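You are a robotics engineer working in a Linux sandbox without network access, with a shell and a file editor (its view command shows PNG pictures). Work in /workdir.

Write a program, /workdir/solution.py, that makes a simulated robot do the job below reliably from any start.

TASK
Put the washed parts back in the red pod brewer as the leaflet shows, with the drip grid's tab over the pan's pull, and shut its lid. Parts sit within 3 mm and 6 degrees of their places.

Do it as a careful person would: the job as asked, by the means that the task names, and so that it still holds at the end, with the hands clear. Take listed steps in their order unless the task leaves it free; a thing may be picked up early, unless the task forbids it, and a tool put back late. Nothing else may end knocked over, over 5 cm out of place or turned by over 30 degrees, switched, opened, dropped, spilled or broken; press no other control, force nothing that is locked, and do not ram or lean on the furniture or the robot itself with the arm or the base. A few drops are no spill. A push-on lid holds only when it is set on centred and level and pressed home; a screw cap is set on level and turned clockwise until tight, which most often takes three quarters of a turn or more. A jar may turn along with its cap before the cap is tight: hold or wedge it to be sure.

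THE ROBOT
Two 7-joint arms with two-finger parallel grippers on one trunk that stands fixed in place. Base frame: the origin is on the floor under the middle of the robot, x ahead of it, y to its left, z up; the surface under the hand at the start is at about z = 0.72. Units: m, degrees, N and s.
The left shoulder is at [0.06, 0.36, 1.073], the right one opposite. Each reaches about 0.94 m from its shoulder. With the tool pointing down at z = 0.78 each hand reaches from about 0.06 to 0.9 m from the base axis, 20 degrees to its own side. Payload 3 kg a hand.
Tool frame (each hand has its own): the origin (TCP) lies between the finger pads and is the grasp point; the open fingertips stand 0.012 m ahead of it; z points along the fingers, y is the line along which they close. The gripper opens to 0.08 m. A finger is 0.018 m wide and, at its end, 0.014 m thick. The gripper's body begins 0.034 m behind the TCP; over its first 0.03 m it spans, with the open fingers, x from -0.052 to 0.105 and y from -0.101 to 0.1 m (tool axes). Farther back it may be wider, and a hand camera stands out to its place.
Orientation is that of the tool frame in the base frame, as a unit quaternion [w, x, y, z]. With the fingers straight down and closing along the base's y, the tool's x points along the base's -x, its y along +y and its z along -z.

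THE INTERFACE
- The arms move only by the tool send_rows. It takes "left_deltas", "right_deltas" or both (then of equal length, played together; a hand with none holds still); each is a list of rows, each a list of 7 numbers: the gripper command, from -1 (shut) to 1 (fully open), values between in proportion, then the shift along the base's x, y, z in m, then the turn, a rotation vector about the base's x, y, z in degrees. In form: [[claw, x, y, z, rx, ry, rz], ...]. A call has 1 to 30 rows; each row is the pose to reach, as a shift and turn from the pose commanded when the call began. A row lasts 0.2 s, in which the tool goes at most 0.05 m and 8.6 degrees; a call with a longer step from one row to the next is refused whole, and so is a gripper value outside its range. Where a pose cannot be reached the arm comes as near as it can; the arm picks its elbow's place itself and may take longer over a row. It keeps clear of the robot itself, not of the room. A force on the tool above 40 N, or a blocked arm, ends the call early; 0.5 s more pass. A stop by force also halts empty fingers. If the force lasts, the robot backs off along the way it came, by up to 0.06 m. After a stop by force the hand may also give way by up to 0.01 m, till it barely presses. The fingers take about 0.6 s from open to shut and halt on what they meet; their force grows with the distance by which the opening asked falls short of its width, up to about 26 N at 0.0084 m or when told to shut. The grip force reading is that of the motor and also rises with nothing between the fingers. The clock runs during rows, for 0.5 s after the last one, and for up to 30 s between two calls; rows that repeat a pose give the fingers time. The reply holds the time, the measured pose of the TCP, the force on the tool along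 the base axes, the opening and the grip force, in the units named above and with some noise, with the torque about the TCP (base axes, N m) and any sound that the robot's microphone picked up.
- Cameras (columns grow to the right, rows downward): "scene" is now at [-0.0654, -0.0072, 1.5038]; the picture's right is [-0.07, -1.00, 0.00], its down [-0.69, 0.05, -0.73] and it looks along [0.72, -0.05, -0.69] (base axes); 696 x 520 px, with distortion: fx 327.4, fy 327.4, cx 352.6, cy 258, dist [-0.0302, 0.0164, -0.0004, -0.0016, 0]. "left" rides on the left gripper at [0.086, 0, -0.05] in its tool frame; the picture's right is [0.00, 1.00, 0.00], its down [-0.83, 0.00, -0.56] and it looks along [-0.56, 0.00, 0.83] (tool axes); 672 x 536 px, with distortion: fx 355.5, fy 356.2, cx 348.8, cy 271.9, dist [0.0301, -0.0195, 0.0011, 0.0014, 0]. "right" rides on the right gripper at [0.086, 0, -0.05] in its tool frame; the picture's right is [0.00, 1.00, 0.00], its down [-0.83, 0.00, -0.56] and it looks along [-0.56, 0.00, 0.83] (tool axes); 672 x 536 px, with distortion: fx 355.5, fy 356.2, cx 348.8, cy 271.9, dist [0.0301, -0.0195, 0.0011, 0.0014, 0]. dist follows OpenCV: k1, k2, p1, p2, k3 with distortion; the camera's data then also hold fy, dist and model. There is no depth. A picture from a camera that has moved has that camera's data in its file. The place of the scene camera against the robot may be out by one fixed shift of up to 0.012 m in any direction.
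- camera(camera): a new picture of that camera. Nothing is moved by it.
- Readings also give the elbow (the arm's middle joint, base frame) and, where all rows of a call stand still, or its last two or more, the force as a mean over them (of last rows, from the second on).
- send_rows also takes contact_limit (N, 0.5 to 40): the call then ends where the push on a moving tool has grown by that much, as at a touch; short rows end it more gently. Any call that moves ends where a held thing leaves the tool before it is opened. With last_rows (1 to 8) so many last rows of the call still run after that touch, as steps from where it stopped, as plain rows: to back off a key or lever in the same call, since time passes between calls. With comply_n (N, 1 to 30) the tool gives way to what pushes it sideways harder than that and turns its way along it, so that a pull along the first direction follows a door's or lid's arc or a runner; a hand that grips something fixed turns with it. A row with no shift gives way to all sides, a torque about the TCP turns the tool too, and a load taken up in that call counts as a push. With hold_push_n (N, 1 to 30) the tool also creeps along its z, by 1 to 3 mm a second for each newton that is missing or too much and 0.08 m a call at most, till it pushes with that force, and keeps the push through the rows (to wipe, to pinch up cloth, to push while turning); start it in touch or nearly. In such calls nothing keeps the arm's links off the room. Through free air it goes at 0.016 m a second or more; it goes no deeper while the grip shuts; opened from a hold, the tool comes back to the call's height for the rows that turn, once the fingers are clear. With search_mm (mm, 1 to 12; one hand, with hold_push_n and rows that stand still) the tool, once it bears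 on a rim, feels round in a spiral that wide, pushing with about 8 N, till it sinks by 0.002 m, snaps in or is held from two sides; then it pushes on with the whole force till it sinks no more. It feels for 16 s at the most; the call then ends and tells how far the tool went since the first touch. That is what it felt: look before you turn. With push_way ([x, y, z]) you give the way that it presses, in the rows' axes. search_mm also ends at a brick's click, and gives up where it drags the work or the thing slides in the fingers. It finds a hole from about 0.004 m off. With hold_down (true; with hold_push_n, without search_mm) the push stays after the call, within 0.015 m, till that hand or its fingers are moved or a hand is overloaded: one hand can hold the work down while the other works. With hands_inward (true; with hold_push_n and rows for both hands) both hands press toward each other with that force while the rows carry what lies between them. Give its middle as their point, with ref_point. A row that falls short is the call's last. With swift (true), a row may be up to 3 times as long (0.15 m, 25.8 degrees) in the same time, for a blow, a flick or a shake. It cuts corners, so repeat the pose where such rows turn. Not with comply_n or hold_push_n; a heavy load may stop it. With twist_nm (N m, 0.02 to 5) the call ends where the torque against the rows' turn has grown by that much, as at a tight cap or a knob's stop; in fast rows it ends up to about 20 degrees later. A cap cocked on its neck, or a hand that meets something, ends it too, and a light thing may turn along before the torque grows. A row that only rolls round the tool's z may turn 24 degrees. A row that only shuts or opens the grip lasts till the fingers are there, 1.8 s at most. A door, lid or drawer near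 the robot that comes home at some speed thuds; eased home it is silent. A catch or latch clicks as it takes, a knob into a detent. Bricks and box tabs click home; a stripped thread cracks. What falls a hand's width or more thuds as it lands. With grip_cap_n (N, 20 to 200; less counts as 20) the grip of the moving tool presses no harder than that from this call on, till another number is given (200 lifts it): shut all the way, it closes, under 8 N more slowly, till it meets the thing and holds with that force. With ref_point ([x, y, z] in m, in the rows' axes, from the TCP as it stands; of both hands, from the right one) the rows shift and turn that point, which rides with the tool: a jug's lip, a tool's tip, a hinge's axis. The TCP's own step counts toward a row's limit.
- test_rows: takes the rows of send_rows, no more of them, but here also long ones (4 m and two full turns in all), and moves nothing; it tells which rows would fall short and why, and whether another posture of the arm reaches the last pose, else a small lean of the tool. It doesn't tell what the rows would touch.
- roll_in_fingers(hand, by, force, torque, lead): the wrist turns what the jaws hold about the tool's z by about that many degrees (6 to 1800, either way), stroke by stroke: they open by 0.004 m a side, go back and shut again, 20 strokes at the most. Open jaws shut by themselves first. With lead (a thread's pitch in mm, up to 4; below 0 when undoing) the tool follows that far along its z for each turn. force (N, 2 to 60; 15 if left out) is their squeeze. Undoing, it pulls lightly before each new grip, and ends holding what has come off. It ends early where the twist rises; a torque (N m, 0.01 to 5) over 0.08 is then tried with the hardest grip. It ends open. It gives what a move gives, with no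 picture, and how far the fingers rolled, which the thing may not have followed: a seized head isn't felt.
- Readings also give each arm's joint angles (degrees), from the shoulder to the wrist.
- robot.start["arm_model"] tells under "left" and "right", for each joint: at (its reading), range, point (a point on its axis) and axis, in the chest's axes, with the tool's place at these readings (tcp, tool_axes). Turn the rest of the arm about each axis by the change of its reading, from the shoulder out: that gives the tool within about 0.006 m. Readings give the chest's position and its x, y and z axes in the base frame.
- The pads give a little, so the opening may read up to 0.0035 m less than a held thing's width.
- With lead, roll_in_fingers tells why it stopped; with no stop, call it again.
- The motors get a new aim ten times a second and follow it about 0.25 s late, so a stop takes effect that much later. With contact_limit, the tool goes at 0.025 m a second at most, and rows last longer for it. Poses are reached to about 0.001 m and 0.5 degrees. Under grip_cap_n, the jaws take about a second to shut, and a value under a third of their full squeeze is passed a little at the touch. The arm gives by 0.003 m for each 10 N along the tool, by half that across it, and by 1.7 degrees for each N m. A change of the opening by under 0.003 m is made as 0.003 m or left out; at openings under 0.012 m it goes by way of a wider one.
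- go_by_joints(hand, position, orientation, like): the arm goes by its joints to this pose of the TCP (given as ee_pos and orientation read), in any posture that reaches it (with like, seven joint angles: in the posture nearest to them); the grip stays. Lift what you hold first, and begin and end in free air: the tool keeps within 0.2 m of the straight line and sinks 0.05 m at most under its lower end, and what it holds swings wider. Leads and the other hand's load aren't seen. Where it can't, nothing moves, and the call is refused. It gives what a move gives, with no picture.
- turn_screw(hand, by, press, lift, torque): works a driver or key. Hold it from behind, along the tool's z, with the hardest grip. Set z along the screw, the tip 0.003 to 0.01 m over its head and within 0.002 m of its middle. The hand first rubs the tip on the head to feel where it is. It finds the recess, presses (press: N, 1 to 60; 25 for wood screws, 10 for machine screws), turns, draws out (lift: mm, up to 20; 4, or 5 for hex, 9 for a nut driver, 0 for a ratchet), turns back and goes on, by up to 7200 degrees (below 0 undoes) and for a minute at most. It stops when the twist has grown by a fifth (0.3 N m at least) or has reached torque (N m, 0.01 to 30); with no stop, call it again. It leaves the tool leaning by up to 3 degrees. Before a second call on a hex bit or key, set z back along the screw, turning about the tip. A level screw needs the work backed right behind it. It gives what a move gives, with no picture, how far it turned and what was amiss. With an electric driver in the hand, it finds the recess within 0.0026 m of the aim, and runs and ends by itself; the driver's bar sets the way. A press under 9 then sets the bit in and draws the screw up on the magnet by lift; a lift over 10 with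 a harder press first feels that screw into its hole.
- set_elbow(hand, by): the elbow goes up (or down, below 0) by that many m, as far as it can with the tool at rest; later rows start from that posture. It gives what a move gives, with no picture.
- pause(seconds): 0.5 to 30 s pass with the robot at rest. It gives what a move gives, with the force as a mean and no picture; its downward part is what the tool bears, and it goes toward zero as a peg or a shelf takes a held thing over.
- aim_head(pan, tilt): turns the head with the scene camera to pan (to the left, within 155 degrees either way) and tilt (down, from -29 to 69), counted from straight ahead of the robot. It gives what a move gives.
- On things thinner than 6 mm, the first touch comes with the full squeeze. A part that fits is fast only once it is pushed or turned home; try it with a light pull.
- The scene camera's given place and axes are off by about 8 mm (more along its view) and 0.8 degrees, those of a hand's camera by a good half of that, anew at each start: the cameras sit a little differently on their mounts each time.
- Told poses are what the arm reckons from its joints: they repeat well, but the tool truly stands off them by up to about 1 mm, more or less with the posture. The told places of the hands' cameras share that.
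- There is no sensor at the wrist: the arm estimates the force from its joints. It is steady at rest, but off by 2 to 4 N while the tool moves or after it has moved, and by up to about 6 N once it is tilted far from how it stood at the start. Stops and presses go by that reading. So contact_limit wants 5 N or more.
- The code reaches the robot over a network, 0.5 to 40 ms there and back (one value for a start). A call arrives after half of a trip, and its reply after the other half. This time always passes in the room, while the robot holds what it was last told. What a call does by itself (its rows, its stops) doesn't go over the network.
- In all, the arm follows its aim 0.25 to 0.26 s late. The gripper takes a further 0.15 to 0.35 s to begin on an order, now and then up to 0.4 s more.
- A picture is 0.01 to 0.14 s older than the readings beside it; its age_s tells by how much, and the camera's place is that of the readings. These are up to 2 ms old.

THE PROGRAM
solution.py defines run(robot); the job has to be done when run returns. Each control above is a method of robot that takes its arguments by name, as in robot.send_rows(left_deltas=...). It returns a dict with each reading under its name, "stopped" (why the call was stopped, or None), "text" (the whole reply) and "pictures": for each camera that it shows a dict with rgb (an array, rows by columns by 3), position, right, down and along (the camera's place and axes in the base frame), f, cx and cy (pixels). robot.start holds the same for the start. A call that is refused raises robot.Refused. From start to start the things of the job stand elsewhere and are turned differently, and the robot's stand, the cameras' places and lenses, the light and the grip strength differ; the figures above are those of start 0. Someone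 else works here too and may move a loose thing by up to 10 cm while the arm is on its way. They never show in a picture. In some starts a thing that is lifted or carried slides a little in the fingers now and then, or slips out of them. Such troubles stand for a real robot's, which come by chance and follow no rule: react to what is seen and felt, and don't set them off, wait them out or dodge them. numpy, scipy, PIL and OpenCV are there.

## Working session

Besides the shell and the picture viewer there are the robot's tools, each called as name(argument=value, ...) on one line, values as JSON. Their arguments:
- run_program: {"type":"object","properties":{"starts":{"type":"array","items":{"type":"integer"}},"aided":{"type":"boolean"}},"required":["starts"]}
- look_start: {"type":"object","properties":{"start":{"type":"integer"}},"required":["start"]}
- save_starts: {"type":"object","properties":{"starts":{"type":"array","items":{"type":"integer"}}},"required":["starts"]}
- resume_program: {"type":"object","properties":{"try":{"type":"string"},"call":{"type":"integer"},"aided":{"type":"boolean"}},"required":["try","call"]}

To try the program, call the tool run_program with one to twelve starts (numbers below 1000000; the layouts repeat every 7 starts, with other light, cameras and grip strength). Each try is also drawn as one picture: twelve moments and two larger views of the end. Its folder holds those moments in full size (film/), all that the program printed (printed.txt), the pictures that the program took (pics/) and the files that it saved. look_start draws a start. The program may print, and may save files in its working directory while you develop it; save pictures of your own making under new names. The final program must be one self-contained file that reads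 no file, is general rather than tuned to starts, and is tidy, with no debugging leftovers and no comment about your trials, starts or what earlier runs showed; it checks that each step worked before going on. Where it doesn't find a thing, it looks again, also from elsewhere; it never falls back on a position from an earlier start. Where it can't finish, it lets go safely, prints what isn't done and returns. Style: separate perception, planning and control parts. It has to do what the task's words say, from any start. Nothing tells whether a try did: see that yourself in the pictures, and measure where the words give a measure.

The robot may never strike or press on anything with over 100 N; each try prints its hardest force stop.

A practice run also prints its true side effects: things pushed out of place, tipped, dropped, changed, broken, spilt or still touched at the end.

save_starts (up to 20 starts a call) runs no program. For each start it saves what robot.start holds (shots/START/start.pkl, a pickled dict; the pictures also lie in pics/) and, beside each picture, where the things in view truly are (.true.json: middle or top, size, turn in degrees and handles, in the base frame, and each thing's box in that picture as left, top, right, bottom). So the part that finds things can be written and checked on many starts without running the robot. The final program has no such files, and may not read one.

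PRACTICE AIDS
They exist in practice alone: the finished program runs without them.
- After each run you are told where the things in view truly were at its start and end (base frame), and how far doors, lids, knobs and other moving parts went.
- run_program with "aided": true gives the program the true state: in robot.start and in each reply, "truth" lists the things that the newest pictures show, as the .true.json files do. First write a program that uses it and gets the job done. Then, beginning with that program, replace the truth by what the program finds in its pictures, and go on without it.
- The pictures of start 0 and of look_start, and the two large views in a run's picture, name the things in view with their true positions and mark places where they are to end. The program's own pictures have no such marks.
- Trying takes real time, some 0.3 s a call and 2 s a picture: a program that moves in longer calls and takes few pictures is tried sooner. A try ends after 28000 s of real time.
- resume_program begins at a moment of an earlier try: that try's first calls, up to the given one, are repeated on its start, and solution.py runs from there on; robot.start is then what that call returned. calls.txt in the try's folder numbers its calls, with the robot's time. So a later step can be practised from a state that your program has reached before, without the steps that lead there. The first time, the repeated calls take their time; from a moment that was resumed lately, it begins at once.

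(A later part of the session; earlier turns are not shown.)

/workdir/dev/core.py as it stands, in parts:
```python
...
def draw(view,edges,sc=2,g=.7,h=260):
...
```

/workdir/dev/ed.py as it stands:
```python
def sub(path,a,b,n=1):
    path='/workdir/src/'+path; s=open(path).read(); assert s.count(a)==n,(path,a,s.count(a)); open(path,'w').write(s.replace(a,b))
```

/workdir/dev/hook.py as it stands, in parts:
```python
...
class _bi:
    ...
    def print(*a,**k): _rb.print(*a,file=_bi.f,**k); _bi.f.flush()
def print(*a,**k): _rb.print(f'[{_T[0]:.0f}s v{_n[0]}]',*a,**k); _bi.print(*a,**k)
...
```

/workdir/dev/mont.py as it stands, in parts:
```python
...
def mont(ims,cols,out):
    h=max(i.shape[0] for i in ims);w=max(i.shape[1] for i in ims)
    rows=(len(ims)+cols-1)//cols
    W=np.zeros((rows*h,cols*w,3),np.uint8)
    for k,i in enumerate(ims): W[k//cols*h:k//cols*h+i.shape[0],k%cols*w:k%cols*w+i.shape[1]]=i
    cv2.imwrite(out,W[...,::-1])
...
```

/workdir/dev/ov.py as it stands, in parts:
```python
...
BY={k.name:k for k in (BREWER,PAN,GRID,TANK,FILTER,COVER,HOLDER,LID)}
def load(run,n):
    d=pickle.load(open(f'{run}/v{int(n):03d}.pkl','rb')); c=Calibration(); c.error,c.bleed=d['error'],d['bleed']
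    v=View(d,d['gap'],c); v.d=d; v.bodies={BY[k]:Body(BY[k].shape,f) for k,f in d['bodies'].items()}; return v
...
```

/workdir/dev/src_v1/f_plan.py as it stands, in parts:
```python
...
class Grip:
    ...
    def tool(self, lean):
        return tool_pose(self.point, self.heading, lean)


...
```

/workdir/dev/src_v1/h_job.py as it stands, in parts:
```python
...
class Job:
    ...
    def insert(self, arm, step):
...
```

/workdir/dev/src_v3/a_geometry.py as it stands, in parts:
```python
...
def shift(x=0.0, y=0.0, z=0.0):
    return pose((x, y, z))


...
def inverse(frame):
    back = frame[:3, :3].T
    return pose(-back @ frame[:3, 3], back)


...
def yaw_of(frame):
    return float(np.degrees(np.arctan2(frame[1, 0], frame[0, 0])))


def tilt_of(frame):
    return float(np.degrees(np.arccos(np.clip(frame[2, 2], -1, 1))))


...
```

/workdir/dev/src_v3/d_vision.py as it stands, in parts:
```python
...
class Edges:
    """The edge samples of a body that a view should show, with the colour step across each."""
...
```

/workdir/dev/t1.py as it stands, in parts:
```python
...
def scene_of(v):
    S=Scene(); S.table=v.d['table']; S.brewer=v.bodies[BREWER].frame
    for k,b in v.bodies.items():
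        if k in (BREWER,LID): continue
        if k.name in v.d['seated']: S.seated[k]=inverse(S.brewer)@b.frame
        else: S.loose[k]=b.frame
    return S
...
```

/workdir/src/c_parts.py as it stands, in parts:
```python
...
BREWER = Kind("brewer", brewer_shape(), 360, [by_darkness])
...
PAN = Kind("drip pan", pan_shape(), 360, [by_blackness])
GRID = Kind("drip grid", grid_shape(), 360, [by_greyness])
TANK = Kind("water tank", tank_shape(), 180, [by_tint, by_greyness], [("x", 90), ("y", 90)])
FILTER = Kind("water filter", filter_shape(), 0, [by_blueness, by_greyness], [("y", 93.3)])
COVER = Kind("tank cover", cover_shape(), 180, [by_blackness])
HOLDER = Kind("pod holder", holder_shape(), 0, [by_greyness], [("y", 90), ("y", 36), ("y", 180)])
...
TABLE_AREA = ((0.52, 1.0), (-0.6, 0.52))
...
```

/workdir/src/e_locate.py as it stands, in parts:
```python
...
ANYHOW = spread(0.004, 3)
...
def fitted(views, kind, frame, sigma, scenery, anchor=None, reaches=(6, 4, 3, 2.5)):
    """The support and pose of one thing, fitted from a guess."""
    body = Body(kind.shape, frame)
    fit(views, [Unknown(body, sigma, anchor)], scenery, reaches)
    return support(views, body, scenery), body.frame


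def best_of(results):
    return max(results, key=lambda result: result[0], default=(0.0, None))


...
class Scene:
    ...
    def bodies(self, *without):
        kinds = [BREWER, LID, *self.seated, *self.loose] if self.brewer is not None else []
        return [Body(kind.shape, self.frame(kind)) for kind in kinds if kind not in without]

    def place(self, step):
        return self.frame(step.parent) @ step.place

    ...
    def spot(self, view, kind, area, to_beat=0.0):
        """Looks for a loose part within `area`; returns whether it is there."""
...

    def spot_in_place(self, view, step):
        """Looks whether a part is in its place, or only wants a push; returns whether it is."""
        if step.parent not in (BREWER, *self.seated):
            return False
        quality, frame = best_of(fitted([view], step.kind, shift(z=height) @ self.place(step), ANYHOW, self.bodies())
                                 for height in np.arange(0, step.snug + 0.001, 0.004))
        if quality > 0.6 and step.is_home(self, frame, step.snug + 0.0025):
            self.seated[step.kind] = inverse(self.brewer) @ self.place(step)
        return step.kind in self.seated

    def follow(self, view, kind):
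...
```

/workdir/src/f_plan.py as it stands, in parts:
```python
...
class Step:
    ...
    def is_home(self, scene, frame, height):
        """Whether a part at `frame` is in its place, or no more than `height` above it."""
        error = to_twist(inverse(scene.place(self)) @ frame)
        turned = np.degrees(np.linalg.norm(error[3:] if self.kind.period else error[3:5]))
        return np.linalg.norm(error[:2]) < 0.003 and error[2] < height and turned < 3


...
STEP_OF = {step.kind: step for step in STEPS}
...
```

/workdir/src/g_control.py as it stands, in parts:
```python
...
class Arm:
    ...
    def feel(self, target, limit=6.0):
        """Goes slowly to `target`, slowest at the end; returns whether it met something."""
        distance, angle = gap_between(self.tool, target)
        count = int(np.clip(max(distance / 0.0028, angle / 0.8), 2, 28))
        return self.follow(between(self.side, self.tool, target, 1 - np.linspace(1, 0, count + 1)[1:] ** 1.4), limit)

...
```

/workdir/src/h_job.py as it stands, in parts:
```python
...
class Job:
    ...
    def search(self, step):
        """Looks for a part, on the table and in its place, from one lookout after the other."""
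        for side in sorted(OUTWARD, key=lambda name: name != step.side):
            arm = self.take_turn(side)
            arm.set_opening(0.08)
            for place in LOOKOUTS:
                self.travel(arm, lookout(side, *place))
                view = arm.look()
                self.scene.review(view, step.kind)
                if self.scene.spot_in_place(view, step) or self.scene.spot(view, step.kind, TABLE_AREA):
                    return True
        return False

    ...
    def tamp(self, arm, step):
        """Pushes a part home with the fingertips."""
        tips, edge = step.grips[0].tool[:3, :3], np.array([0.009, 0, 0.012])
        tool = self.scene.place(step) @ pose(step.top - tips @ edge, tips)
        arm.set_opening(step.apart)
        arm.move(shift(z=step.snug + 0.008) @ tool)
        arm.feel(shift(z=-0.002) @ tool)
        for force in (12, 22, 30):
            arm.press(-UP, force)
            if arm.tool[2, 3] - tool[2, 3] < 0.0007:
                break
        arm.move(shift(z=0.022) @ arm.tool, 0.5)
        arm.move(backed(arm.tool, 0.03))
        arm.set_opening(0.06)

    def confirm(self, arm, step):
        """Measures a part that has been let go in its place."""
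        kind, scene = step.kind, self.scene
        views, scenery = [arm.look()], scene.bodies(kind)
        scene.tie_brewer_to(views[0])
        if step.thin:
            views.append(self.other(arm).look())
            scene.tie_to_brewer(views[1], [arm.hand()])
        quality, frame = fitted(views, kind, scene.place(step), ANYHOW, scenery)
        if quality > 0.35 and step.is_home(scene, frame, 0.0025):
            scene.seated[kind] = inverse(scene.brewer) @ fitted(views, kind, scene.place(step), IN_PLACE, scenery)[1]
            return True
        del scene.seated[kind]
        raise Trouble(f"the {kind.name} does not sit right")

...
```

```bash
cd /workdir; python3 - <<'E'
import re,glob,collections,numpy as np
D=collections.defaultdict(list); I=collections.defaultdict(list)
for f in glob.glob('/workdir/runs/02[2-6]_*/log.txt'):
    t=open(f).read()
    for k,q in re.findall(r'\) placed (\w+ \w+) ([\d.]+)',t): D[k].append(float(q))
    for k,r,q in re.findall(r'inplace (\w+ \w+) (\w+) \[([^\]]*)\]',t): I[k].append((r[0],max(map(float,q.split(','))) if q else None))
for k,v in D.items(): print(k,len(v),np.sort(v)[:8],np.median(v))
for k,v in I.items(): print(k,sorted(v,key=lambda e:-(e[1] or 0))[:10])
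E
cat > dev/x1.py <<'E'
import sys; sys.path.insert(0,'/workdir/dev')
from t1 import *
import re,collections
R=collections.defaultdict(list)
for run in sorted(glob.glob('/workdir/runs/026_*')):
    t=open(run+'/log.txt').read()
    for n,name in re.findall(r'\[v(\d+) t=\d+\] \(brewer [^)]*\) placed (\w+ \w+)',t):
        v=load(run,n); S=scene_of(v); kind=BY[name]
        nxt={TANK:[FILTER,COVER],FILTER:[COVER],PAN:[GRID]}.get(kind,[])
        for k in nxt:
            st=STEP_OF[k]; q,f=fitted([v],k,S.place(st),ANYHOW,S.bodies(k)); R[name,k.name].append((round(q,2),bool(st.is_home(S,f,.0025))))
for k,v in R.items(): print(k,sorted(v,reverse=True)[:8])
E
python3 dev/x1.py
```

```text
drip pan 40 [0.76 0.78 0.78 0.79 0.8  0.8  0.82 0.83] 0.925
drip grid 40 [0.61 0.7  0.9  0.91 0.92 0.92 0.93 0.93] 0.95
water tank 39 [0.69 0.71 0.71 0.75 0.75 0.76 0.76 0.78] 0.84
water filter 39 [0.53 0.53 0.53 0.53 0.53 0.53 0.56 0.56] 0.58
tank cover 39 [0.76 0.8  0.82 0.83 0.83 0.83 0.84 0.84] 0.92
pod holder 38 [0.93 0.93 0.94 0.94 0.95 0.95 0.96 0.97] 1.0
drip pan [('F', 0.66), ('F', 0.66), ('F', 0.65), ('F', 0.58)]
tank cover [('F', 0.78), ('F', 0.78), ('F', 0.61), ('T', 0.6), ('F', 0.59), ('F', 0.41), ('F', 0.41), ('F', 0.37), ('F', 0.34)]
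pod holder [('F', 0.55), ('F', 0.54), ('F', 0.53), ('F', 0.51), ('F', 0.51), ('F', 0.49), ('F', 0.47), ('F', 0.43), ('F', 0.43), ('F', 0.43)]
water filter [('F', 0.0), ('F', 0.0), ('F', 0.0), ('F', 0.0), ('F', 0.0)]
drip grid [('F', 0.1), ('F', 0.07), ('F', 0.03)]
water tank [('F', 0.34), ('F', 0.33), ('F', 0.33), ('F', 0.31), ('F', 0.23), ('F', 0.22), ('F', 0.21), ('F', 0.2), ('F', 0.19), ('F', 0.17)]
('drip pan', 'drip grid') [(0.21, False), (0.21, False), (0.19, False), (0.19, False), (0.18, False), (0.18, False), (0.16, False), (0.14, False)]
('water tank', 'water filter') [(0.0, True), (0.0, True), (0.0, True), (0.0, True), (0.0, True), (0.0, True), (0.0, True), (0.0, True)]
('water tank', 'tank cover') [(0.3, True), (0.26, True), (0.26, True), (0.25, True), (0.24, True), (0.23, True), (0.23, True), (0.21, True)]
('water filter', 'tank cover') [(0.44, False), (0.34, True), (0.31, False), (0.31, False), (0.3, True), (0.18, True), (0.15, False), (0.06, True)]
```

```bash
cd /workdir; python3 - <<'E'
import sys; sys.path.insert(0,'/workdir/dev')
from ed import sub
sub('e_locate.py','''    def spot_in_place(self, view, step):
        """Looks whether a part is in its place, or only wants a push; returns whether it is."""
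        if step.parent not in (BREWER, *self.seated):
            return False
        quality, frame = best_of(fitted([view], step.kind, shift(z=height) @ self.place(step), ANYHOW, self.bodies())
                                 for height in np.arange(0, step.snug + 0.001, 0.004))
        if quality > 0.6 and step.is_home(self, frame, step.snug + 0.0025):
            self.seated[step.kind] = inverse(self.brewer) @ self.place(step)
        return step.kind in self.seated
''','''    def support_in_place(self, view, step):
        """The support for a part being in its place, or only wanting a push."""
        if step.parent not in (BREWER, *self.seated):
            return 0.0
        quality, frame = best_of(fitted([view], step.kind, shift(z=height) @ self.place(step), ANYHOW, self.bodies())
                                 for height in np.arange(0, step.snug + 0.001, 0.004))
        return quality if step.is_home(self, frame, step.snug + 0.0025) else 0.0

    def locate(self, view, step):
        """Looks for a part on the table and in its place; returns whether it was found."""
        in_place = self.support_in_place(view, step)
        if not self.spot(view, step.kind, TABLE_AREA, in_place) and in_place > 0.6:
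            self.seated[step.kind] = inverse(self.brewer) @ self.place(step)
        return step.kind in (*self.loose, *self.seated)
''')
sub('h_job.py','if self.scene.spot_in_place(view, step) or self.scene.spot(view, step.kind, TABLE_AREA):','if self.scene.locate(view, step):')
sub('h_job.py','if quality > 0.35 and step.is_home','if quality > 0.45 and step.is_home')
sub('h_job.py','''        arm.feel(shift(z=-0.002) @ tool)
        for force in (12, 22, 30):
''','''        arm.feel(shift(z=-0.0045) @ tool)
        touching = arm.tool[2, 3] - tool[2, 3] > -0.0035
        for force in (12, 22, 30) if touching else ():
''')
E
sed -i "s/_method(Scene,'spot_in_place',.*/_method(Scene,'support_in_place',lambda r,S,v,st:_bi.print('inplace',st.kind.name,round(r,2)))/" dev/hook.py
grep -h -B1 -m3 'press 12' runs/026_start4[1-3]/log.txt | cut -c1-120; awk '/pod holder slipped/{c++} c>=1' runs/026_start48/log.txt | grep -vE '^find|feel|gap' | cut -c1-190 | head -50
```

```text
  feel True [ 1.3 -1.3  0.9] short [-0.1  0.2  8.2]
  press 12 [-1.  -1.8 11.2] z 0.9003
--
  feel True [ 1.  -2.4  1.8] short [0.2 0.5 3. ]
  press 12 [-2.3 -3.4 12.3] z 0.9262
--
  feel False [-0.4  1.3  3.6] short [ 0.  -0.2  1.5]
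  press 12 [-2.1  1.5 11.7] z 0.9463
--
  feel True [ 1.6 -2.2  0.7] short [ 0.6 -0.1  5.9]
  press 12 [ 1.4 -1.7 11.7] z 0.8959
--
  feel True [ 0.5 -0.2  1.3] short [-0.1  0.1  2.6]
  press 12 [-0.7 -0.9 11.1] z 0.9261
--
  feel False [-1.7  0.6  6.3] short [ 0.2 -0.2  2. ]
  press 12 [-0.9  2.  13.1] z 0.9460
--
  feel True [ 1.  -0.5  2.8] short [0.2 0.1 7.9]
  press 12 [ 0.9 -1.  11.7] z 0.8960
--
  feel False [-0.1 -2.3  6.8] short [0.1 0.  2.3]
  press 12 [-1.8 -3.  11.9] z 0.9258
--
  feel False [ 1.4 -1.5  2.3] short [ 0.4 -0.3  1.9]
  press 12 [-2.1  0.4 12. ] z 0.9460
Setback: the pod holder slipped out of the fingers.
[v57 t=391] track True 0.95 (0.6706,-0.0305,0.7195) yaw 19.5 tilt 0
[v58 t=394] inplace pod holder False [0.0, 0.0, 0.0, 0.0]

PLAN pod holder at (0.5599,0.1628,0.7452) yaw 67.5 tilt 90: ('pod holder', 'left', 'w 0.051 heading 65 lean 0 stop', '(0.5999,0.2185,0.7454) yaw 171.1 tilt 90') 3.8s
[v59 t=414] follow pod holder True 0.79 [-0.6 -0.1  0.2  0. ]
[v60 t=416] follow pod holder True 0.69 [ 0.2 -0.2 -0.1  0. ]
[v61 t=441] (brewer 0.00 [0. 0. 0.]) held 1.00 hold [ 0.5 -0.  -0.5 -0.3 -0.3 -0. ] at [ 52.5 258.5 -92.3 127.4   0.1 127. ] ERR [-0.1  0.6 -0.2] tilt 90.3/90

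PLAN pod holder at (0.5999,0.2185,0.7454) yaw 171.1 tilt 90: ('pod holder', 'left', 'w 0.051 heading 20 lean 45 stop', '(0.6800,0.2295,0.7200) yaw -70.0 tilt 0') 0.6s
[v62 t=463] follow pod holder True 0.87 [ 0.3  3.5 -0.1 -0. ]
[v63 t=466] follow pod holder True 0.73 [-0.7 -0.   0.7 -0. ]
Setback: the pod holder slipped out of the fingers.
[v64 t=478] track True 0.95 (0.6707,-0.0305,0.7194) yaw 19.5 tilt 0
<< 480.2 ['heard: thud'] >>
[v65 t=481] inplace pod holder False [0.0, 0.0, 0.0, 0.0]

PLAN pod holder at (0.7404,0.2609,0.7450) yaw 172.0 tilt 90: ('pod holder', 'left', 'w 0.051 heading 0 lean 0 stop', '(0.5999,0.2186,0.7454) yaw 171.1 tilt 90') 2.3s
[v66 t=498] follow pod holder True 0.85 [-0.7 -0.3 -1.1  0. ]
[v67 t=500] follow pod holder True 0.68 [ 0.7  0.1  0.  -0. ]
<<stop 513.7 stopped in row 25 (left hand): the held thing left the tool; the commanded pose is now the measured one at [0.671, 0.246, 0.776] >>
Setback: the pod holder slipped out of the fingers.
[v68 t=520] track True 0.96 (0.6708,-0.0307,0.7193) yaw 19.5 tilt 1
[v69 t=524] inplace pod holder False [0.0, 0.0, 0.0, 0.0]

PLAN pod holder at (0.6747,0.2262,0.7453) yaw 107.2 tilt 90: ('pod holder', 'left', 'w 0.064 heading 11 lean 0 stop', '(0.5999,0.2183,0.7454) yaw 20.0 tilt 90') 2.6s
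[v70 t=540] follow pod holder True 0.67 [ 0.7  0.4 -0.6 -0. ]
[v71 t=542] follow pod holder True 0.72 [ 0.8 -0.8 -0.2  0. ]
[v72 t=555] (brewer 0.07 [0. 0. 0.]) held 0.68 hold [-0.7 -0.2  0.5 -0.2 -0.5  0.1] at [ 51.5 258.  -92.8  -1.   89.9   0.5] ERR [-0.8 -0.2 -0.6] tilt 90.0/90

PLAN pod holder at (0.5999,0.2183,0.7454) yaw 20.0 tilt 90: ('pod holder', 'left', 'w 0.051 heading 20 lean 45 stop', '(0.6800,0.2293,0.7200) yaw -70.0 tilt 0') 0.6s
[v73 t=574] follow pod holder True 0.87 [ 0.1  1.3  0.  -0. ]
[v74 t=577] follow pod holder True 0.74 [0.5 0.  0.  0. ]
[v75 t=598] (brewer 0.25 [0. 0. 0.]) held 0.74 hold [-0.5 -0.1 -0.3  0.1 -1.  -0.3] at [ 131.   241.1 -118.7   -0.9   -1.   -89.6] ERR [-0.5  0.9  0.3] tilt 0.9/0

PLAN pod holder at (0.6800,0.2293,0.7200) yaw -70.0 tilt 0: ('pod holder', 'left', 'w 0.051 heading 5 lean 15 stop', None) 0.4s
[v76 t=615] follow pod holder True 1.00 [-0.   2.4 -0.7 -1.2]
[v77 t=616] follow pod holder True 1.00 [ 0.4  0.5 -0.5  0.3]
TRY pod holder
[v78 t=633] (brewer 0.69 [ 0.5 -0.6 -0.4]) held 0.92 hold [-0.2 -0.1 -0.2  0.  -0.2 -0.2] at [-0.6 -0.4 69.9 -0.2  0.1  0.2] ERR [-0.3  0.4 -0.9] tilt 0.0/0
[v79 t=635] (brewer 0.52 [0. 0. 0.]) held 0.91 hold [-0.2 -0.1 -0.2  0.  -0.2 -0.2] at [ 0.4  0.4 56.9 -0.2  0.1  0.2] ERR [-0.6  0.5 -0.9] tilt 0.0/0
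[v80 t=637] (brewer 0.48 [0. 0. 0.]) held 0.92 hold [-0.1 -0.1 -0.2  0.1 -0.6 -0.3] at [ 1.6  0.9 43.6 -0.2 -0.4  0.3] ERR [ 0.   0.3 -1.2] tilt 0.0/0
TRY pod holder
[v81 t=638] (brewer 0.53 [0.3 0.4 0. ]) held 0.89 hold [-0.1 -0.1 -0.2  0.1 -0.6 -0.3] at [-0.1 -0.5 57.3 -0.2 -0.3  0.4] ERR [ 0.   0.9 -0.6] tilt 0.0/0
[v82 t=642] (brewer 0.06 [0. 0. 0.]) held 0.08 hold [-0.1 -0.1 -0.2  0.1 -0.6 -0.3] at [0.  0.4 8.1 0.3 0.  0. ] ERR [-0.1  0.7 -0.9] tilt 0.0/1
  press 12 [ 0.6 -1.2 11.3] z 0.9450
<<short left 6 mm 0.3 deg goal (0.6448,-0.0412,0.9670) yaw -160.4 tilt 165 heading 19 stretch 0.596 [23.4, 31.3, 15.7, 94.1, -27.0, 50.0, 72.5] >>
[v83 t=660] (brewer 0.10 [0. 0. 0.]) placed pod holder 1.0 [ 0.6 -0.8 -0.7 -1.   0.5 -0.1] ERR [ 0.8  0.5 -1.8] tilt 6.0/0
placed pod holder 0.82 [ 0.3  0.2 -0.1 -0.   0.  -0. ] ERR [ 0.2  0.7 -1.2] tilt 5.9/0
[v84 t=666] find brewer 0.57 (0.6704,-0.0307,0.7194) yaw 19.6 tilt 0 1.4s
```

```bash
cd /workdir; awk '/\[v80 /{c++} c>=1' runs/026_start48/log.txt | cut -c1-230; cat > dev/x1.py <<'E'
import sys; sys.path.insert(0,'/workdir/dev')
from t1 import *
ims=[]
for n in (78,80,81,82,83,84):
    v=load('/workdir/runs/026_start48',n); b=v.bodies[BREWER].frame
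    print(n,b[:3,3].round(4),round(yaw_of(b),1),round(tilt_of(b),2),{k[-6:]:(t['centre'],t.get('tilt')) for k,t in v.d['truth'].items() if k.endswith(('brewer','holder'))})
    if n in (81,82,83): ims.append(draw(v,[Edges(v,v.bodies[k],[x for kk,x in v.bodies.items() if kk is not k]).search(2.5) for k in (BREWER,HOLDER)],1,.7,0))
mont(ims,3,'/workdir/dev/m.png')
E
python3 dev/x1.py; grep -E ' v8[1-3] left' runs/026_start48/joints.txt | cut -c1-170 | head -12
```

```text
[v80 t=637] (brewer 0.48 [0. 0. 0.]) held 0.92 hold [-0.1 -0.1 -0.2  0.1 -0.6 -0.3] at [ 1.6  0.9 43.6 -0.2 -0.4  0.3] ERR [ 0.   0.3 -1.2] tilt 0.0/0
TRY pod holder
[v81 t=638] (brewer 0.53 [0.3 0.4 0. ]) held 0.89 hold [-0.1 -0.1 -0.2  0.1 -0.6 -0.3] at [-0.1 -0.5 57.3 -0.2 -0.3  0.4] ERR [ 0.   0.9 -0.6] tilt 0.0/0
  feel False [-2.3 -1.3  1.3] short [ 0.1 -0.   0.3]
[v82 t=642] (brewer 0.06 [0. 0. 0.]) held 0.08 hold [-0.1 -0.1 -0.2  0.1 -0.6 -0.3] at [0.  0.4 8.1 0.3 0.  0. ] ERR [-0.1  0.7 -0.9] tilt 0.0/1
  feel False [-0.7 -0.3  5.2] short [ 0.3 -0.4  2.3]
  press 12 [ 0.6 -1.2 11.3] z 0.9450
<<short left 6 mm 0.3 deg goal (0.6448,-0.0412,0.9670) yaw -160.4 tilt 165 heading 19 stretch 0.596 [23.4, 31.3, 15.7, 94.1, -27.0, 50.0, 72.5] >>
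[v83 t=660] (brewer 0.10 [0. 0. 0.]) placed pod holder 1.0 [ 0.6 -0.8 -0.7 -1.   0.5 -0.1] ERR [ 0.8  0.5 -1.8] tilt 6.0/0
placed pod holder 0.82 [ 0.3  0.2 -0.1 -0.   0.  -0. ] ERR [ 0.2  0.7 -1.2] tilt 5.9/0
[v84 t=666] find brewer 0.57 (0.6704,-0.0307,0.7194) yaw 19.6 tilt 0 1.4s
track True 0.79 (0.6707,-0.0308,0.7191) yaw 19.6 tilt 0
lid read True 105.4
  feel False [ 0.2 -1.   3.1] short [ 0.4  0.3 -0.6]
  gap 0.0438 44.2
  feel False [4.8 0.3 0.1] short [ 1.4  1.8 -0.6]
  feel False [ 4.1 -0.5  4.2] short [0.5 0.9 2.8]
  feel True [ 0.1 -1.3  1.5] short [0.2 0.8 4.8]
  press 15 [-3.2  3.  16.2] z 0.9420
<<short left 8 mm 0.1 deg goal (0.5693,-0.0661,0.9903) yaw -160.3 tilt 165 heading 20 stretch 0.562 [24.7, 23.2, 20.0, 103.5, -27.8, 50.8, 79.6] >>
[v85 t=705] track True 0.75 (0.6664,-0.0302,0.7190) yaw 20.1 tilt 0
lid read True 0.2
All parts are in place and the lid is shut.
78 [ 0.67 -0.03  0.72] 19.5 1.16 {'brewer': ([0.684, -0.066, 0.833], 0), 'holder': ([0.639, -0.044, 0.97], 0)}
80 [ 0.67 -0.03  0.72] 19.6 1.99 {'brewer': ([0.684, -0.066, 0.833], 0), 'holder': ([0.64, -0.042, 0.944], 0)}
81 [ 0.67 -0.03  0.72] 19.6 1.99 {'brewer': ([0.684, -0.066, 0.833], 0), 'holder': ([0.639, -0.044, 0.957], 0)}
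82 [ 0.67 -0.03  0.72] 19.6 3.43 {'brewer': ([0.684, -0.066, 0.833], 0), 'holder': ([0.639, -0.043, 0.908], 1)}
83 [ 0.67 -0.03  0.72] 19.6 3.43 {'brewer': ([0.684, -0.066, 0.833], 0), 'holder': ([0.639, -0.043, 0.9], 0)}
84 [ 0.67 -0.03  0.72] 19.6 3.43 {'brewer': ([0.684, -0.066, 0.833], 0), 'holder': ([0.639, -0.043, 0.9], 0)}
642 v81 left [ 0.64 -0.04  0.94] h 19 lean 14 [23.3, 33.2, 16.0, 95.0, -28.3, 48.3, 73.5] [0.2709, 0.2439, 1.2938] [-2.3 -1.3  1.3]
645 v82 left [ 0.64 -0.04  0.94] h 19 lean 14 [23.3, 33.2, 16.0, 95.0, -28.3, 48.3, 73.5] [0.2709, 0.2439, 1.2938] [-2.3 -1.6  1.7]
647 v82 left [ 0.63 -0.05  0.99] h 19 lean 14 [23.4, 28.1, 17.4, 95.1, -25.8, 53.2, 72.2] [0.25, 0.251, 1.315] [-1.4 -0.4 -0.8]
649 v82 left [ 0.63 -0.05  0.99] h 19 lean 14 [23.4, 28.1, 17.4, 95.1, -25.8, 53.2, 72.2] [0.25, 0.251, 1.315] [-1.4 -0.5 -0.7]
650 v82 left [ 0.64 -0.04  0.96] h 19 lean 15 [23.1, 31.1, 16.2, 93.9, -27.0, 50.7, 71.8] [0.2629, 0.248, 1.303] [-0.6 -1.3  1.5]
652 v82 left [ 0.65 -0.04  0.94] h 20 lean 15 [23.6, 32.7, 15.4, 94.3, -27.8, 48.8, 73.3] [0.2688, 0.2452, 1.296] [-0.7 -0.3  5.2]
655 v82 left [ 0.65 -0.04  0.94] h 19 lean 15 [23.6, 32.5, 15.3, 94.7, -27.9, 48.0, 73.4] [0.2679, 0.2449, 1.2968] [ 0.6 -1.2 11.3]
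656 v82 left [ 0.64 -0.04  0.96] h 20 lean 15 [23.4, 31.3, 15.7, 94.1, -27.0, 50.0, 72.5] [0.2638, 0.2469, 1.3021] [-1.7 -1.  -0.3]
657 v82 left [ 0.64 -0.04  0.97] h 20 lean 15 [23.4, 30.9, 15.8, 93.9, -26.7, 50.6, 72.2] [0.2621, 0.2479, 1.3029] [-1.8 -1.3 -1.7]
658 v82 left [ 0.64 -0.04  1.  ] h 20 lean 15 [23.6, 28.2, 16.4, 93.7, -25.4, 53.4, 71.5] [0.251, 0.2508, 1.3141] [-0.2 -2.9 -0.1]
660 v82 left [ 0.64 -0.04  1.  ] h 20 lean 15 [23.6, 28.2, 16.5, 93.7, -25.4, 53.4, 71.5] [0.252, 0.251, 1.3142] [-0.2 -2.9 -0.2]
662 v83 left [ 0.64 -0.04  1.  ] h 20 lean 15 [23.6, 28.2, 16.5, 93.7, -25.4, 53.4, 71.5] [0.252, 0.251, 1.3142] [-0.2 -3.   0. ]
```

View /workdir/dev/m.png

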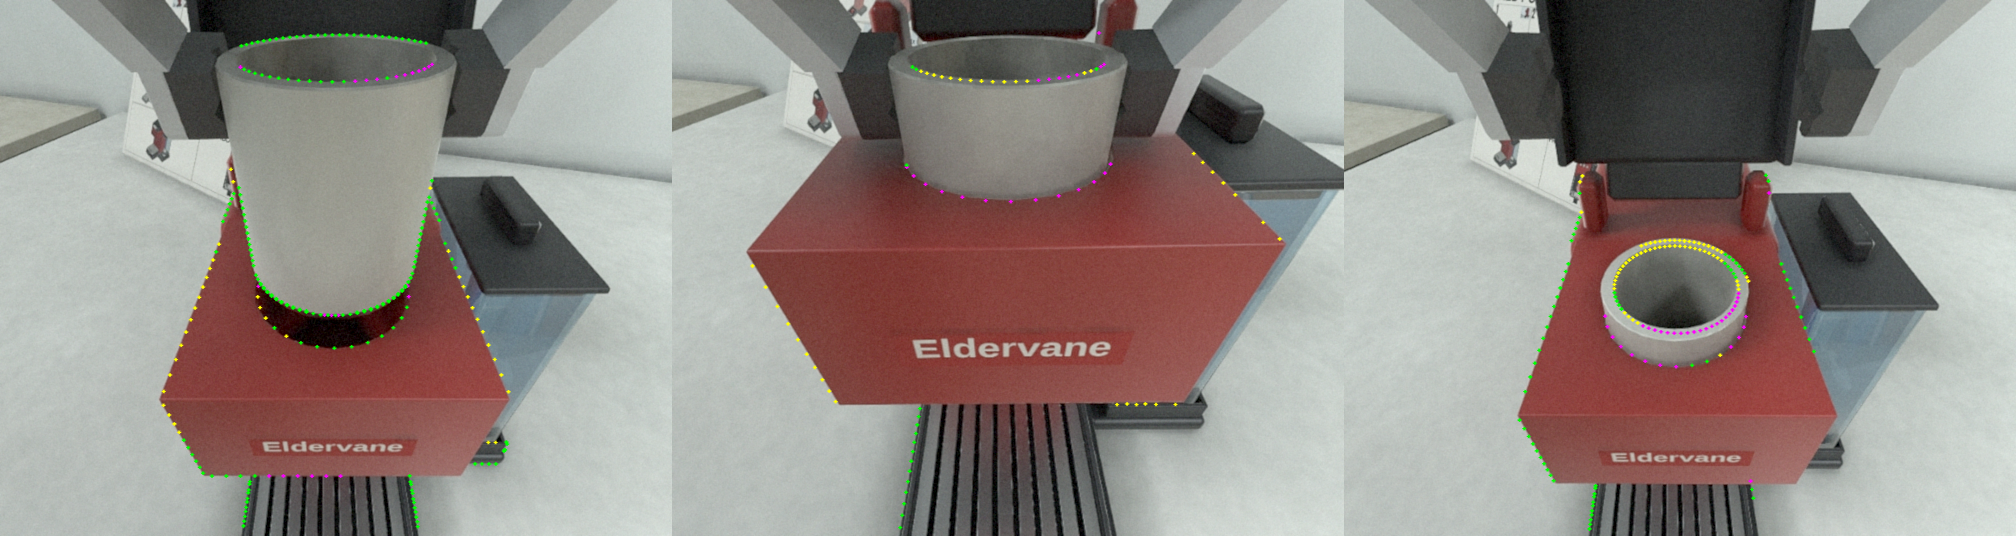

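```bash
cd /workdir && wc -l src/*.py && cat src/a_geometry.py && cat dev/build.sh && cat dev/hook.py
```

```text
  108 src/a_geometry.py
  142 src/b_shapes.py
  134 src/c_parts.py
  168 src/d_vision.py
  377 src/e_locate.py
  486 src/f_plan.py
  108 src/g_control.py
  392 src/h_job.py
 1915 total
"""Reassembles the red pod brewer: pan, grid, tank, filter, cover, pod holder, then the lid.

Perception fits solid models of the parts to the edges in the hand cameras' pictures, planning
picks grips and collision-free ways, and control moves the arms under force limits. Every part is
measured in the fingers before it goes in, and measured again in its place after it is let go.
Units are metres, degrees and newtons; a pose is a 4 x 4 matrix.
"""
import copy
import itertools
from functools import partial

import cv2
import numpy as np
from scipy.spatial.transform import Rotation


class Trouble(Exception):
    """Something did not go as planned, and the scene may have changed."""


class Moved(Trouble):
    """A loose part is not where it was taken to be."""


class Hopeless(Exception):
    """The job cannot be finished."""


# ======================================================================================
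# Geometry
# ======================================================================================

UP = np.array([0.0, 0.0, 1.0])


def pose(position=(0, 0, 0), rotation=None):
    result = np.eye(4)
    result[:3, 3] = position
    if rotation is not None:
        result[:3, :3] = rotation
    return result


def shift(x=0.0, y=0.0, z=0.0):
    return pose((x, y, z))


def turn(axis, degrees):
    return pose(rotation=Rotation.from_euler(axis, degrees, degrees=True).as_matrix())


def flat(x, y, z, yaw):
    return shift(x, y, z) @ turn("z", yaw)


def inverse(frame):
    back = frame[:3, :3].T
    return pose(-back @ frame[:3, 3], back)


def apply(frame, points):
    return np.asarray(points) @ frame[:3, :3].T + frame[:3, 3]


def from_twist(vector):
    """The pose for a shift and a rotation vector (radians)."""
    return pose(vector[:3], Rotation.from_rotvec(vector[3:]).as_matrix())


def to_twist(frame):
    return np.r_[frame[:3, 3], Rotation.from_matrix(frame[:3, :3]).as_rotvec()]


def yaw_of(frame):
    return float(np.degrees(np.arctan2(frame[1, 0], frame[0, 0])))


def tilt_of(frame):
    return float(np.degrees(np.arccos(np.clip(frame[2, 2], -1, 1))))


def is_fallen(frame):
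    return tilt_of(frame) > 45


def gap_between(a, b):
    """Distance and angle between two poses."""
    twist = to_twist(inverse(a) @ b)
    return float(np.linalg.norm(twist[:3])), float(np.degrees(np.linalg.norm(twist[3:])))


def wrap(angle, period=360.0):
    return (angle + period / 2) % period - period / 2


def unit(vectors):
    return vectors / np.maximum(np.linalg.norm(vectors, axis=-1, keepdims=True), 1e-12)


def dot(a, b):
    return np.einsum("...i,...i->...", a, b)


def spread(metres, degrees):
    """Standard deviations of a twist, each given as one number or one for each axis."""
    return np.r_[np.broadcast_to(metres, 3), np.radians(np.broadcast_to(degrees, 3))]


cd /workdir; cat src/[a-y]_*.py > solution.py; [ "$1" = final ] || cat dev/hook.py $1 >> solution.py; python3 -m py_compile solution.py; rm -rf __pycache__
# ---- development only ----
import pickle as _pk, builtins as _rb, time as _tm
class _bi:
    f=open('log.txt','a',buffering=1)
    def print(*a,**k): _rb.print(*a,file=_bi.f,**k); _bi.f.flush()
def print(*a,**k): _rb.print(f'[{_T[0]:.0f}s v{_n[0]}]',*a,**k); _bi.print(*a,**k)
np.set_printoptions(suppress=True, linewidth=200, precision=2)
F=np.array([1e3]*3+[57.296]*3)
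_n=[0]; _look=Arm.look; _JOB=[None]; _init=Job.__init__; _T=[0]
_TR={}; _LAST=[None]
def _newinit(self,robot):
    cam=robot.camera
    def camera(**k):
        r=cam(**k); _TR.clear(); _TR.update({t['name']:t for t in r.get('truth',[])}); return r
    robot.camera=camera
    _init(self,robot); _JOB[0]=self
def TRUTH(kind,frame):
    t=[t for n,t in _TR.items() if n.endswith(kind.name)]
    if not t: return ''
    c=apply(frame,kind.middle)
    return f"ERR {np.round((c-t[0]['centre'])*1e3,1)} tilt {tilt_of(frame):.1f}/{t[0].get('tilt')}"

Job.__init__=_newinit
def _newlook(self):
    v=_look(self); _n[0]+=1; J=_JOB[0]; S=J.scene
    B={k.name:S.frame(k) for k in ([BREWER,LID,*S.seated,*S.loose] if S.brewer is not None else [])}
    for a in J.arms.values():
        if a.load: B[a.load.kind.name]=a.tool@a.load.hold
    _pk.dump(dict(rgb=np.round(v.rgb*255).astype(np.uint8),position=v.told[:3,3],right=v.told[:3,0],down=v.told[:3,1],along=v.told[:3,2],f=v.focal[0],fy=v.focal[1],cx=v.centre[0],cy=v.centre[1],dist=v.lens,gap=self.gap,side=self.side,error=self.calibration.error,bleed=self.calibration.bleed,table=S.table,bodies=B,seated=[k.name for k in S.seated],load=self.load and self.load.kind.name,truth=dict(_TR),hand=(J.other(self).gap,J.other(self).tool)),open(f'v{_n[0]:03d}.pkl','wb'))
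    _bi.print(f'[v{_n[0]} t={_T[0]:.0f}]',end=' '); return v
Arm.look=_newlook
_rd=Arm._read
def _newread(self,reply):
    _T[0]=reply["time_s"]; _LAST[0]=reply
    if reply.get('stopped') and 'as much as was asked' not in str(reply['stopped']) : _bi.print('<<stop',_T[0],reply['stopped'][:110],'at',np.round(reply[self.side+'_ee_pos'],3).tolist(),'>>')
    snd=[l for l in reply.get('text','').split('\n') if 'sound' in l or 'heard' in l]
    if snd: _bi.print('<<',_T[0],snd,'>>')
    return _rd(self,reply)
Arm._read=_newread
def _wrap(name,show):
    f=globals()[name]
    def g(*a,**k):
        t=_tm.process_time(); r=f(*a,**k); show(r,_tm.process_time()-t,*a,**k); return r
    globals()[name]=g
def _fr(f): return None if f is None else f'({f[0,3]:.4f},{f[1,3]:.4f},{f[2,3]:.4f}) yaw {yaw_of(f):.1f} tilt {tilt_of(f):.0f}'
_wrap('find_on_table',lambda r,t,v,k,*a,**kw:_bi.print(f'find {k.name} {r[0]:.2f} {_fr(r[1])} {t:.1f}s'))
_wrap('plan_transfer',lambda r,t,step,scene,*a:_bi.print(f'\nPLAN {step.kind.name} at {_fr(scene.loose[step.kind])}:',r and (r.kind.name,r.side,f'w {r.grip.width} heading {heading_of(r.side,r.tool):.0f} lean {180-tilt_of(r.tool):.0f} stop',_fr(r.stop)),f'{t:.1f}s'))
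_follow=Scene.follow
def _newfollow(self,view,kind):
    b=self.loose[kind]; r=_follow(self,view,kind)
    _bi.print('follow',kind.name,r,f'{support([view],Body(kind.shape,self.loose[kind]),self.bodies(kind)):.2f}',np.round(to_twist(inverse(b)@self.loose[kind])*F,1)[[0,1,2,5]]); return r
Scene.follow=_newfollow
_snd=Arm._send
def _newsend(self,poses,**k):
    r=_snd(self,poses,**k); d,a=gap_between(self.tool,poses[-1])
    open('joints.txt','a').write(f"{_T[0]:.0f} v{_n[0]} {self.side} {np.round(self.tool[:3,3],3)} h {heading_of(self.side,self.tool):.0f} lean {180-tilt_of(self.tool):.0f} {_LAST[0][self.side+'_joint angles']} {_LAST[0][self.side+'_elbow']} {self.force}\n")
    if not r and not k and (d>.003 or a>1.5): _bi.print(f'<<short {self.side} {d*1e3:.0f} mm {a:.1f} deg goal',_fr(poses[-1]),f'heading {heading_of(self.side,poses[-1]):.0f} stretch {np.linalg.norm(wrist_of(self.side,poses[-1])-SHOULDERS[self.side]):.3f}',_LAST[0].get(self.side+'_joint angles'),'>>')
    return r
Arm._send=_newsend

def _method(cls,name,show):
    f=getattr(cls,name)
    def g(self,*a,**k):
        r=f(self,*a,**k); show(r,self,*a,**k); return r
    setattr(cls,name,g)
def _tw(a,b): return np.round(to_twist(inverse(a)@b)*F,1)
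_fitted=fitted; _Q=[]
def fitted(*a,**k):
    r=_fitted(*a,**k); _Q.append((a[1],r)); del _Q[:-60]; return r
_method(Scene,'calibrate',lambda r,S,views,c:_bi.print('calib',r,[round(support([v],Body(BREWER.shape,S.brewer),S.bodies(BREWER)),2) for v in views],np.round(to_twist(c.error)*F,2),round(c.bleed,2)))
_method(Scene,'brewer_in',lambda r,S,*a:_bi.print(f'(brewer {_Q[-1][1][0]:.2f} {_tw(S.brewer,r)[:3]})',end=' '))
_method(Scene,'track_brewer',lambda r,S,*a:_bi.print(f'track {r} {_Q[-1][1][0]:.2f}',_fr(S.brewer)))
_method(Scene,'read_lid',lambda r,S,*a:_bi.print(f'lid read {r} {S.lid:.1f}'))
_method(Load,'measure',lambda r,L,v,tool,sc:_bi.print(f'held {support([v],Body(L.kind.shape,tool@L.hold),sc):.2f} hold',np.round(to_twist(L.hold@L.grip.tool)*F,1),'at',_tw(_JOB[0].scene.place(STEP_OF[L.kind]),tool@L.hold) if STEP_OF[L.kind].parent in (BREWER,*_JOB[0].scene.seated) else '',TRUTH(L.kind,tool@L.hold)))
_method(Arm,'follow',lambda r,A,poses,limit:_bi.print('  feel',r,A.force,'short',np.round((A.tool-poses[-1])[:3,3]*1e3,1)))
_method(Arm,'press',lambda r,A,d,f:_bi.print('  press',f,A.force,'z %.4f'%A.tool[2,3]))
_method(Arm,'grasp',lambda r,A,w:_bi.print('  gap',A.gap,_LAST[0][A.side+'_gripper_force']))
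_method(Arm,'unwind',lambda r,A,t:_bi.print('UNWIND',A.side))
def _placed(r,J,arm,step):
    for k,(q,f) in _Q[-2:]: _bi.print('placed',k.name,round(q,2),_tw(J.scene.place(step),f),TRUTH(k,f))
_method(Job,'confirm',_placed)
_lu=Job.line_up
def _newlu(self,arm,step,off): _bi.print('TRY',step.kind.name); return _lu(self,arm,step,off)
Job.line_up=_newlu
_method(Scene,'support_in_place',lambda r,S,v,st:_bi.print('inplace',st.kind.name,round(r,2)))
_wrap('plan_drawing',lambda r,t,scene: r is not None and _bi.print('DRAW',_fr(scene.brewer),'->',_fr(r)))
```

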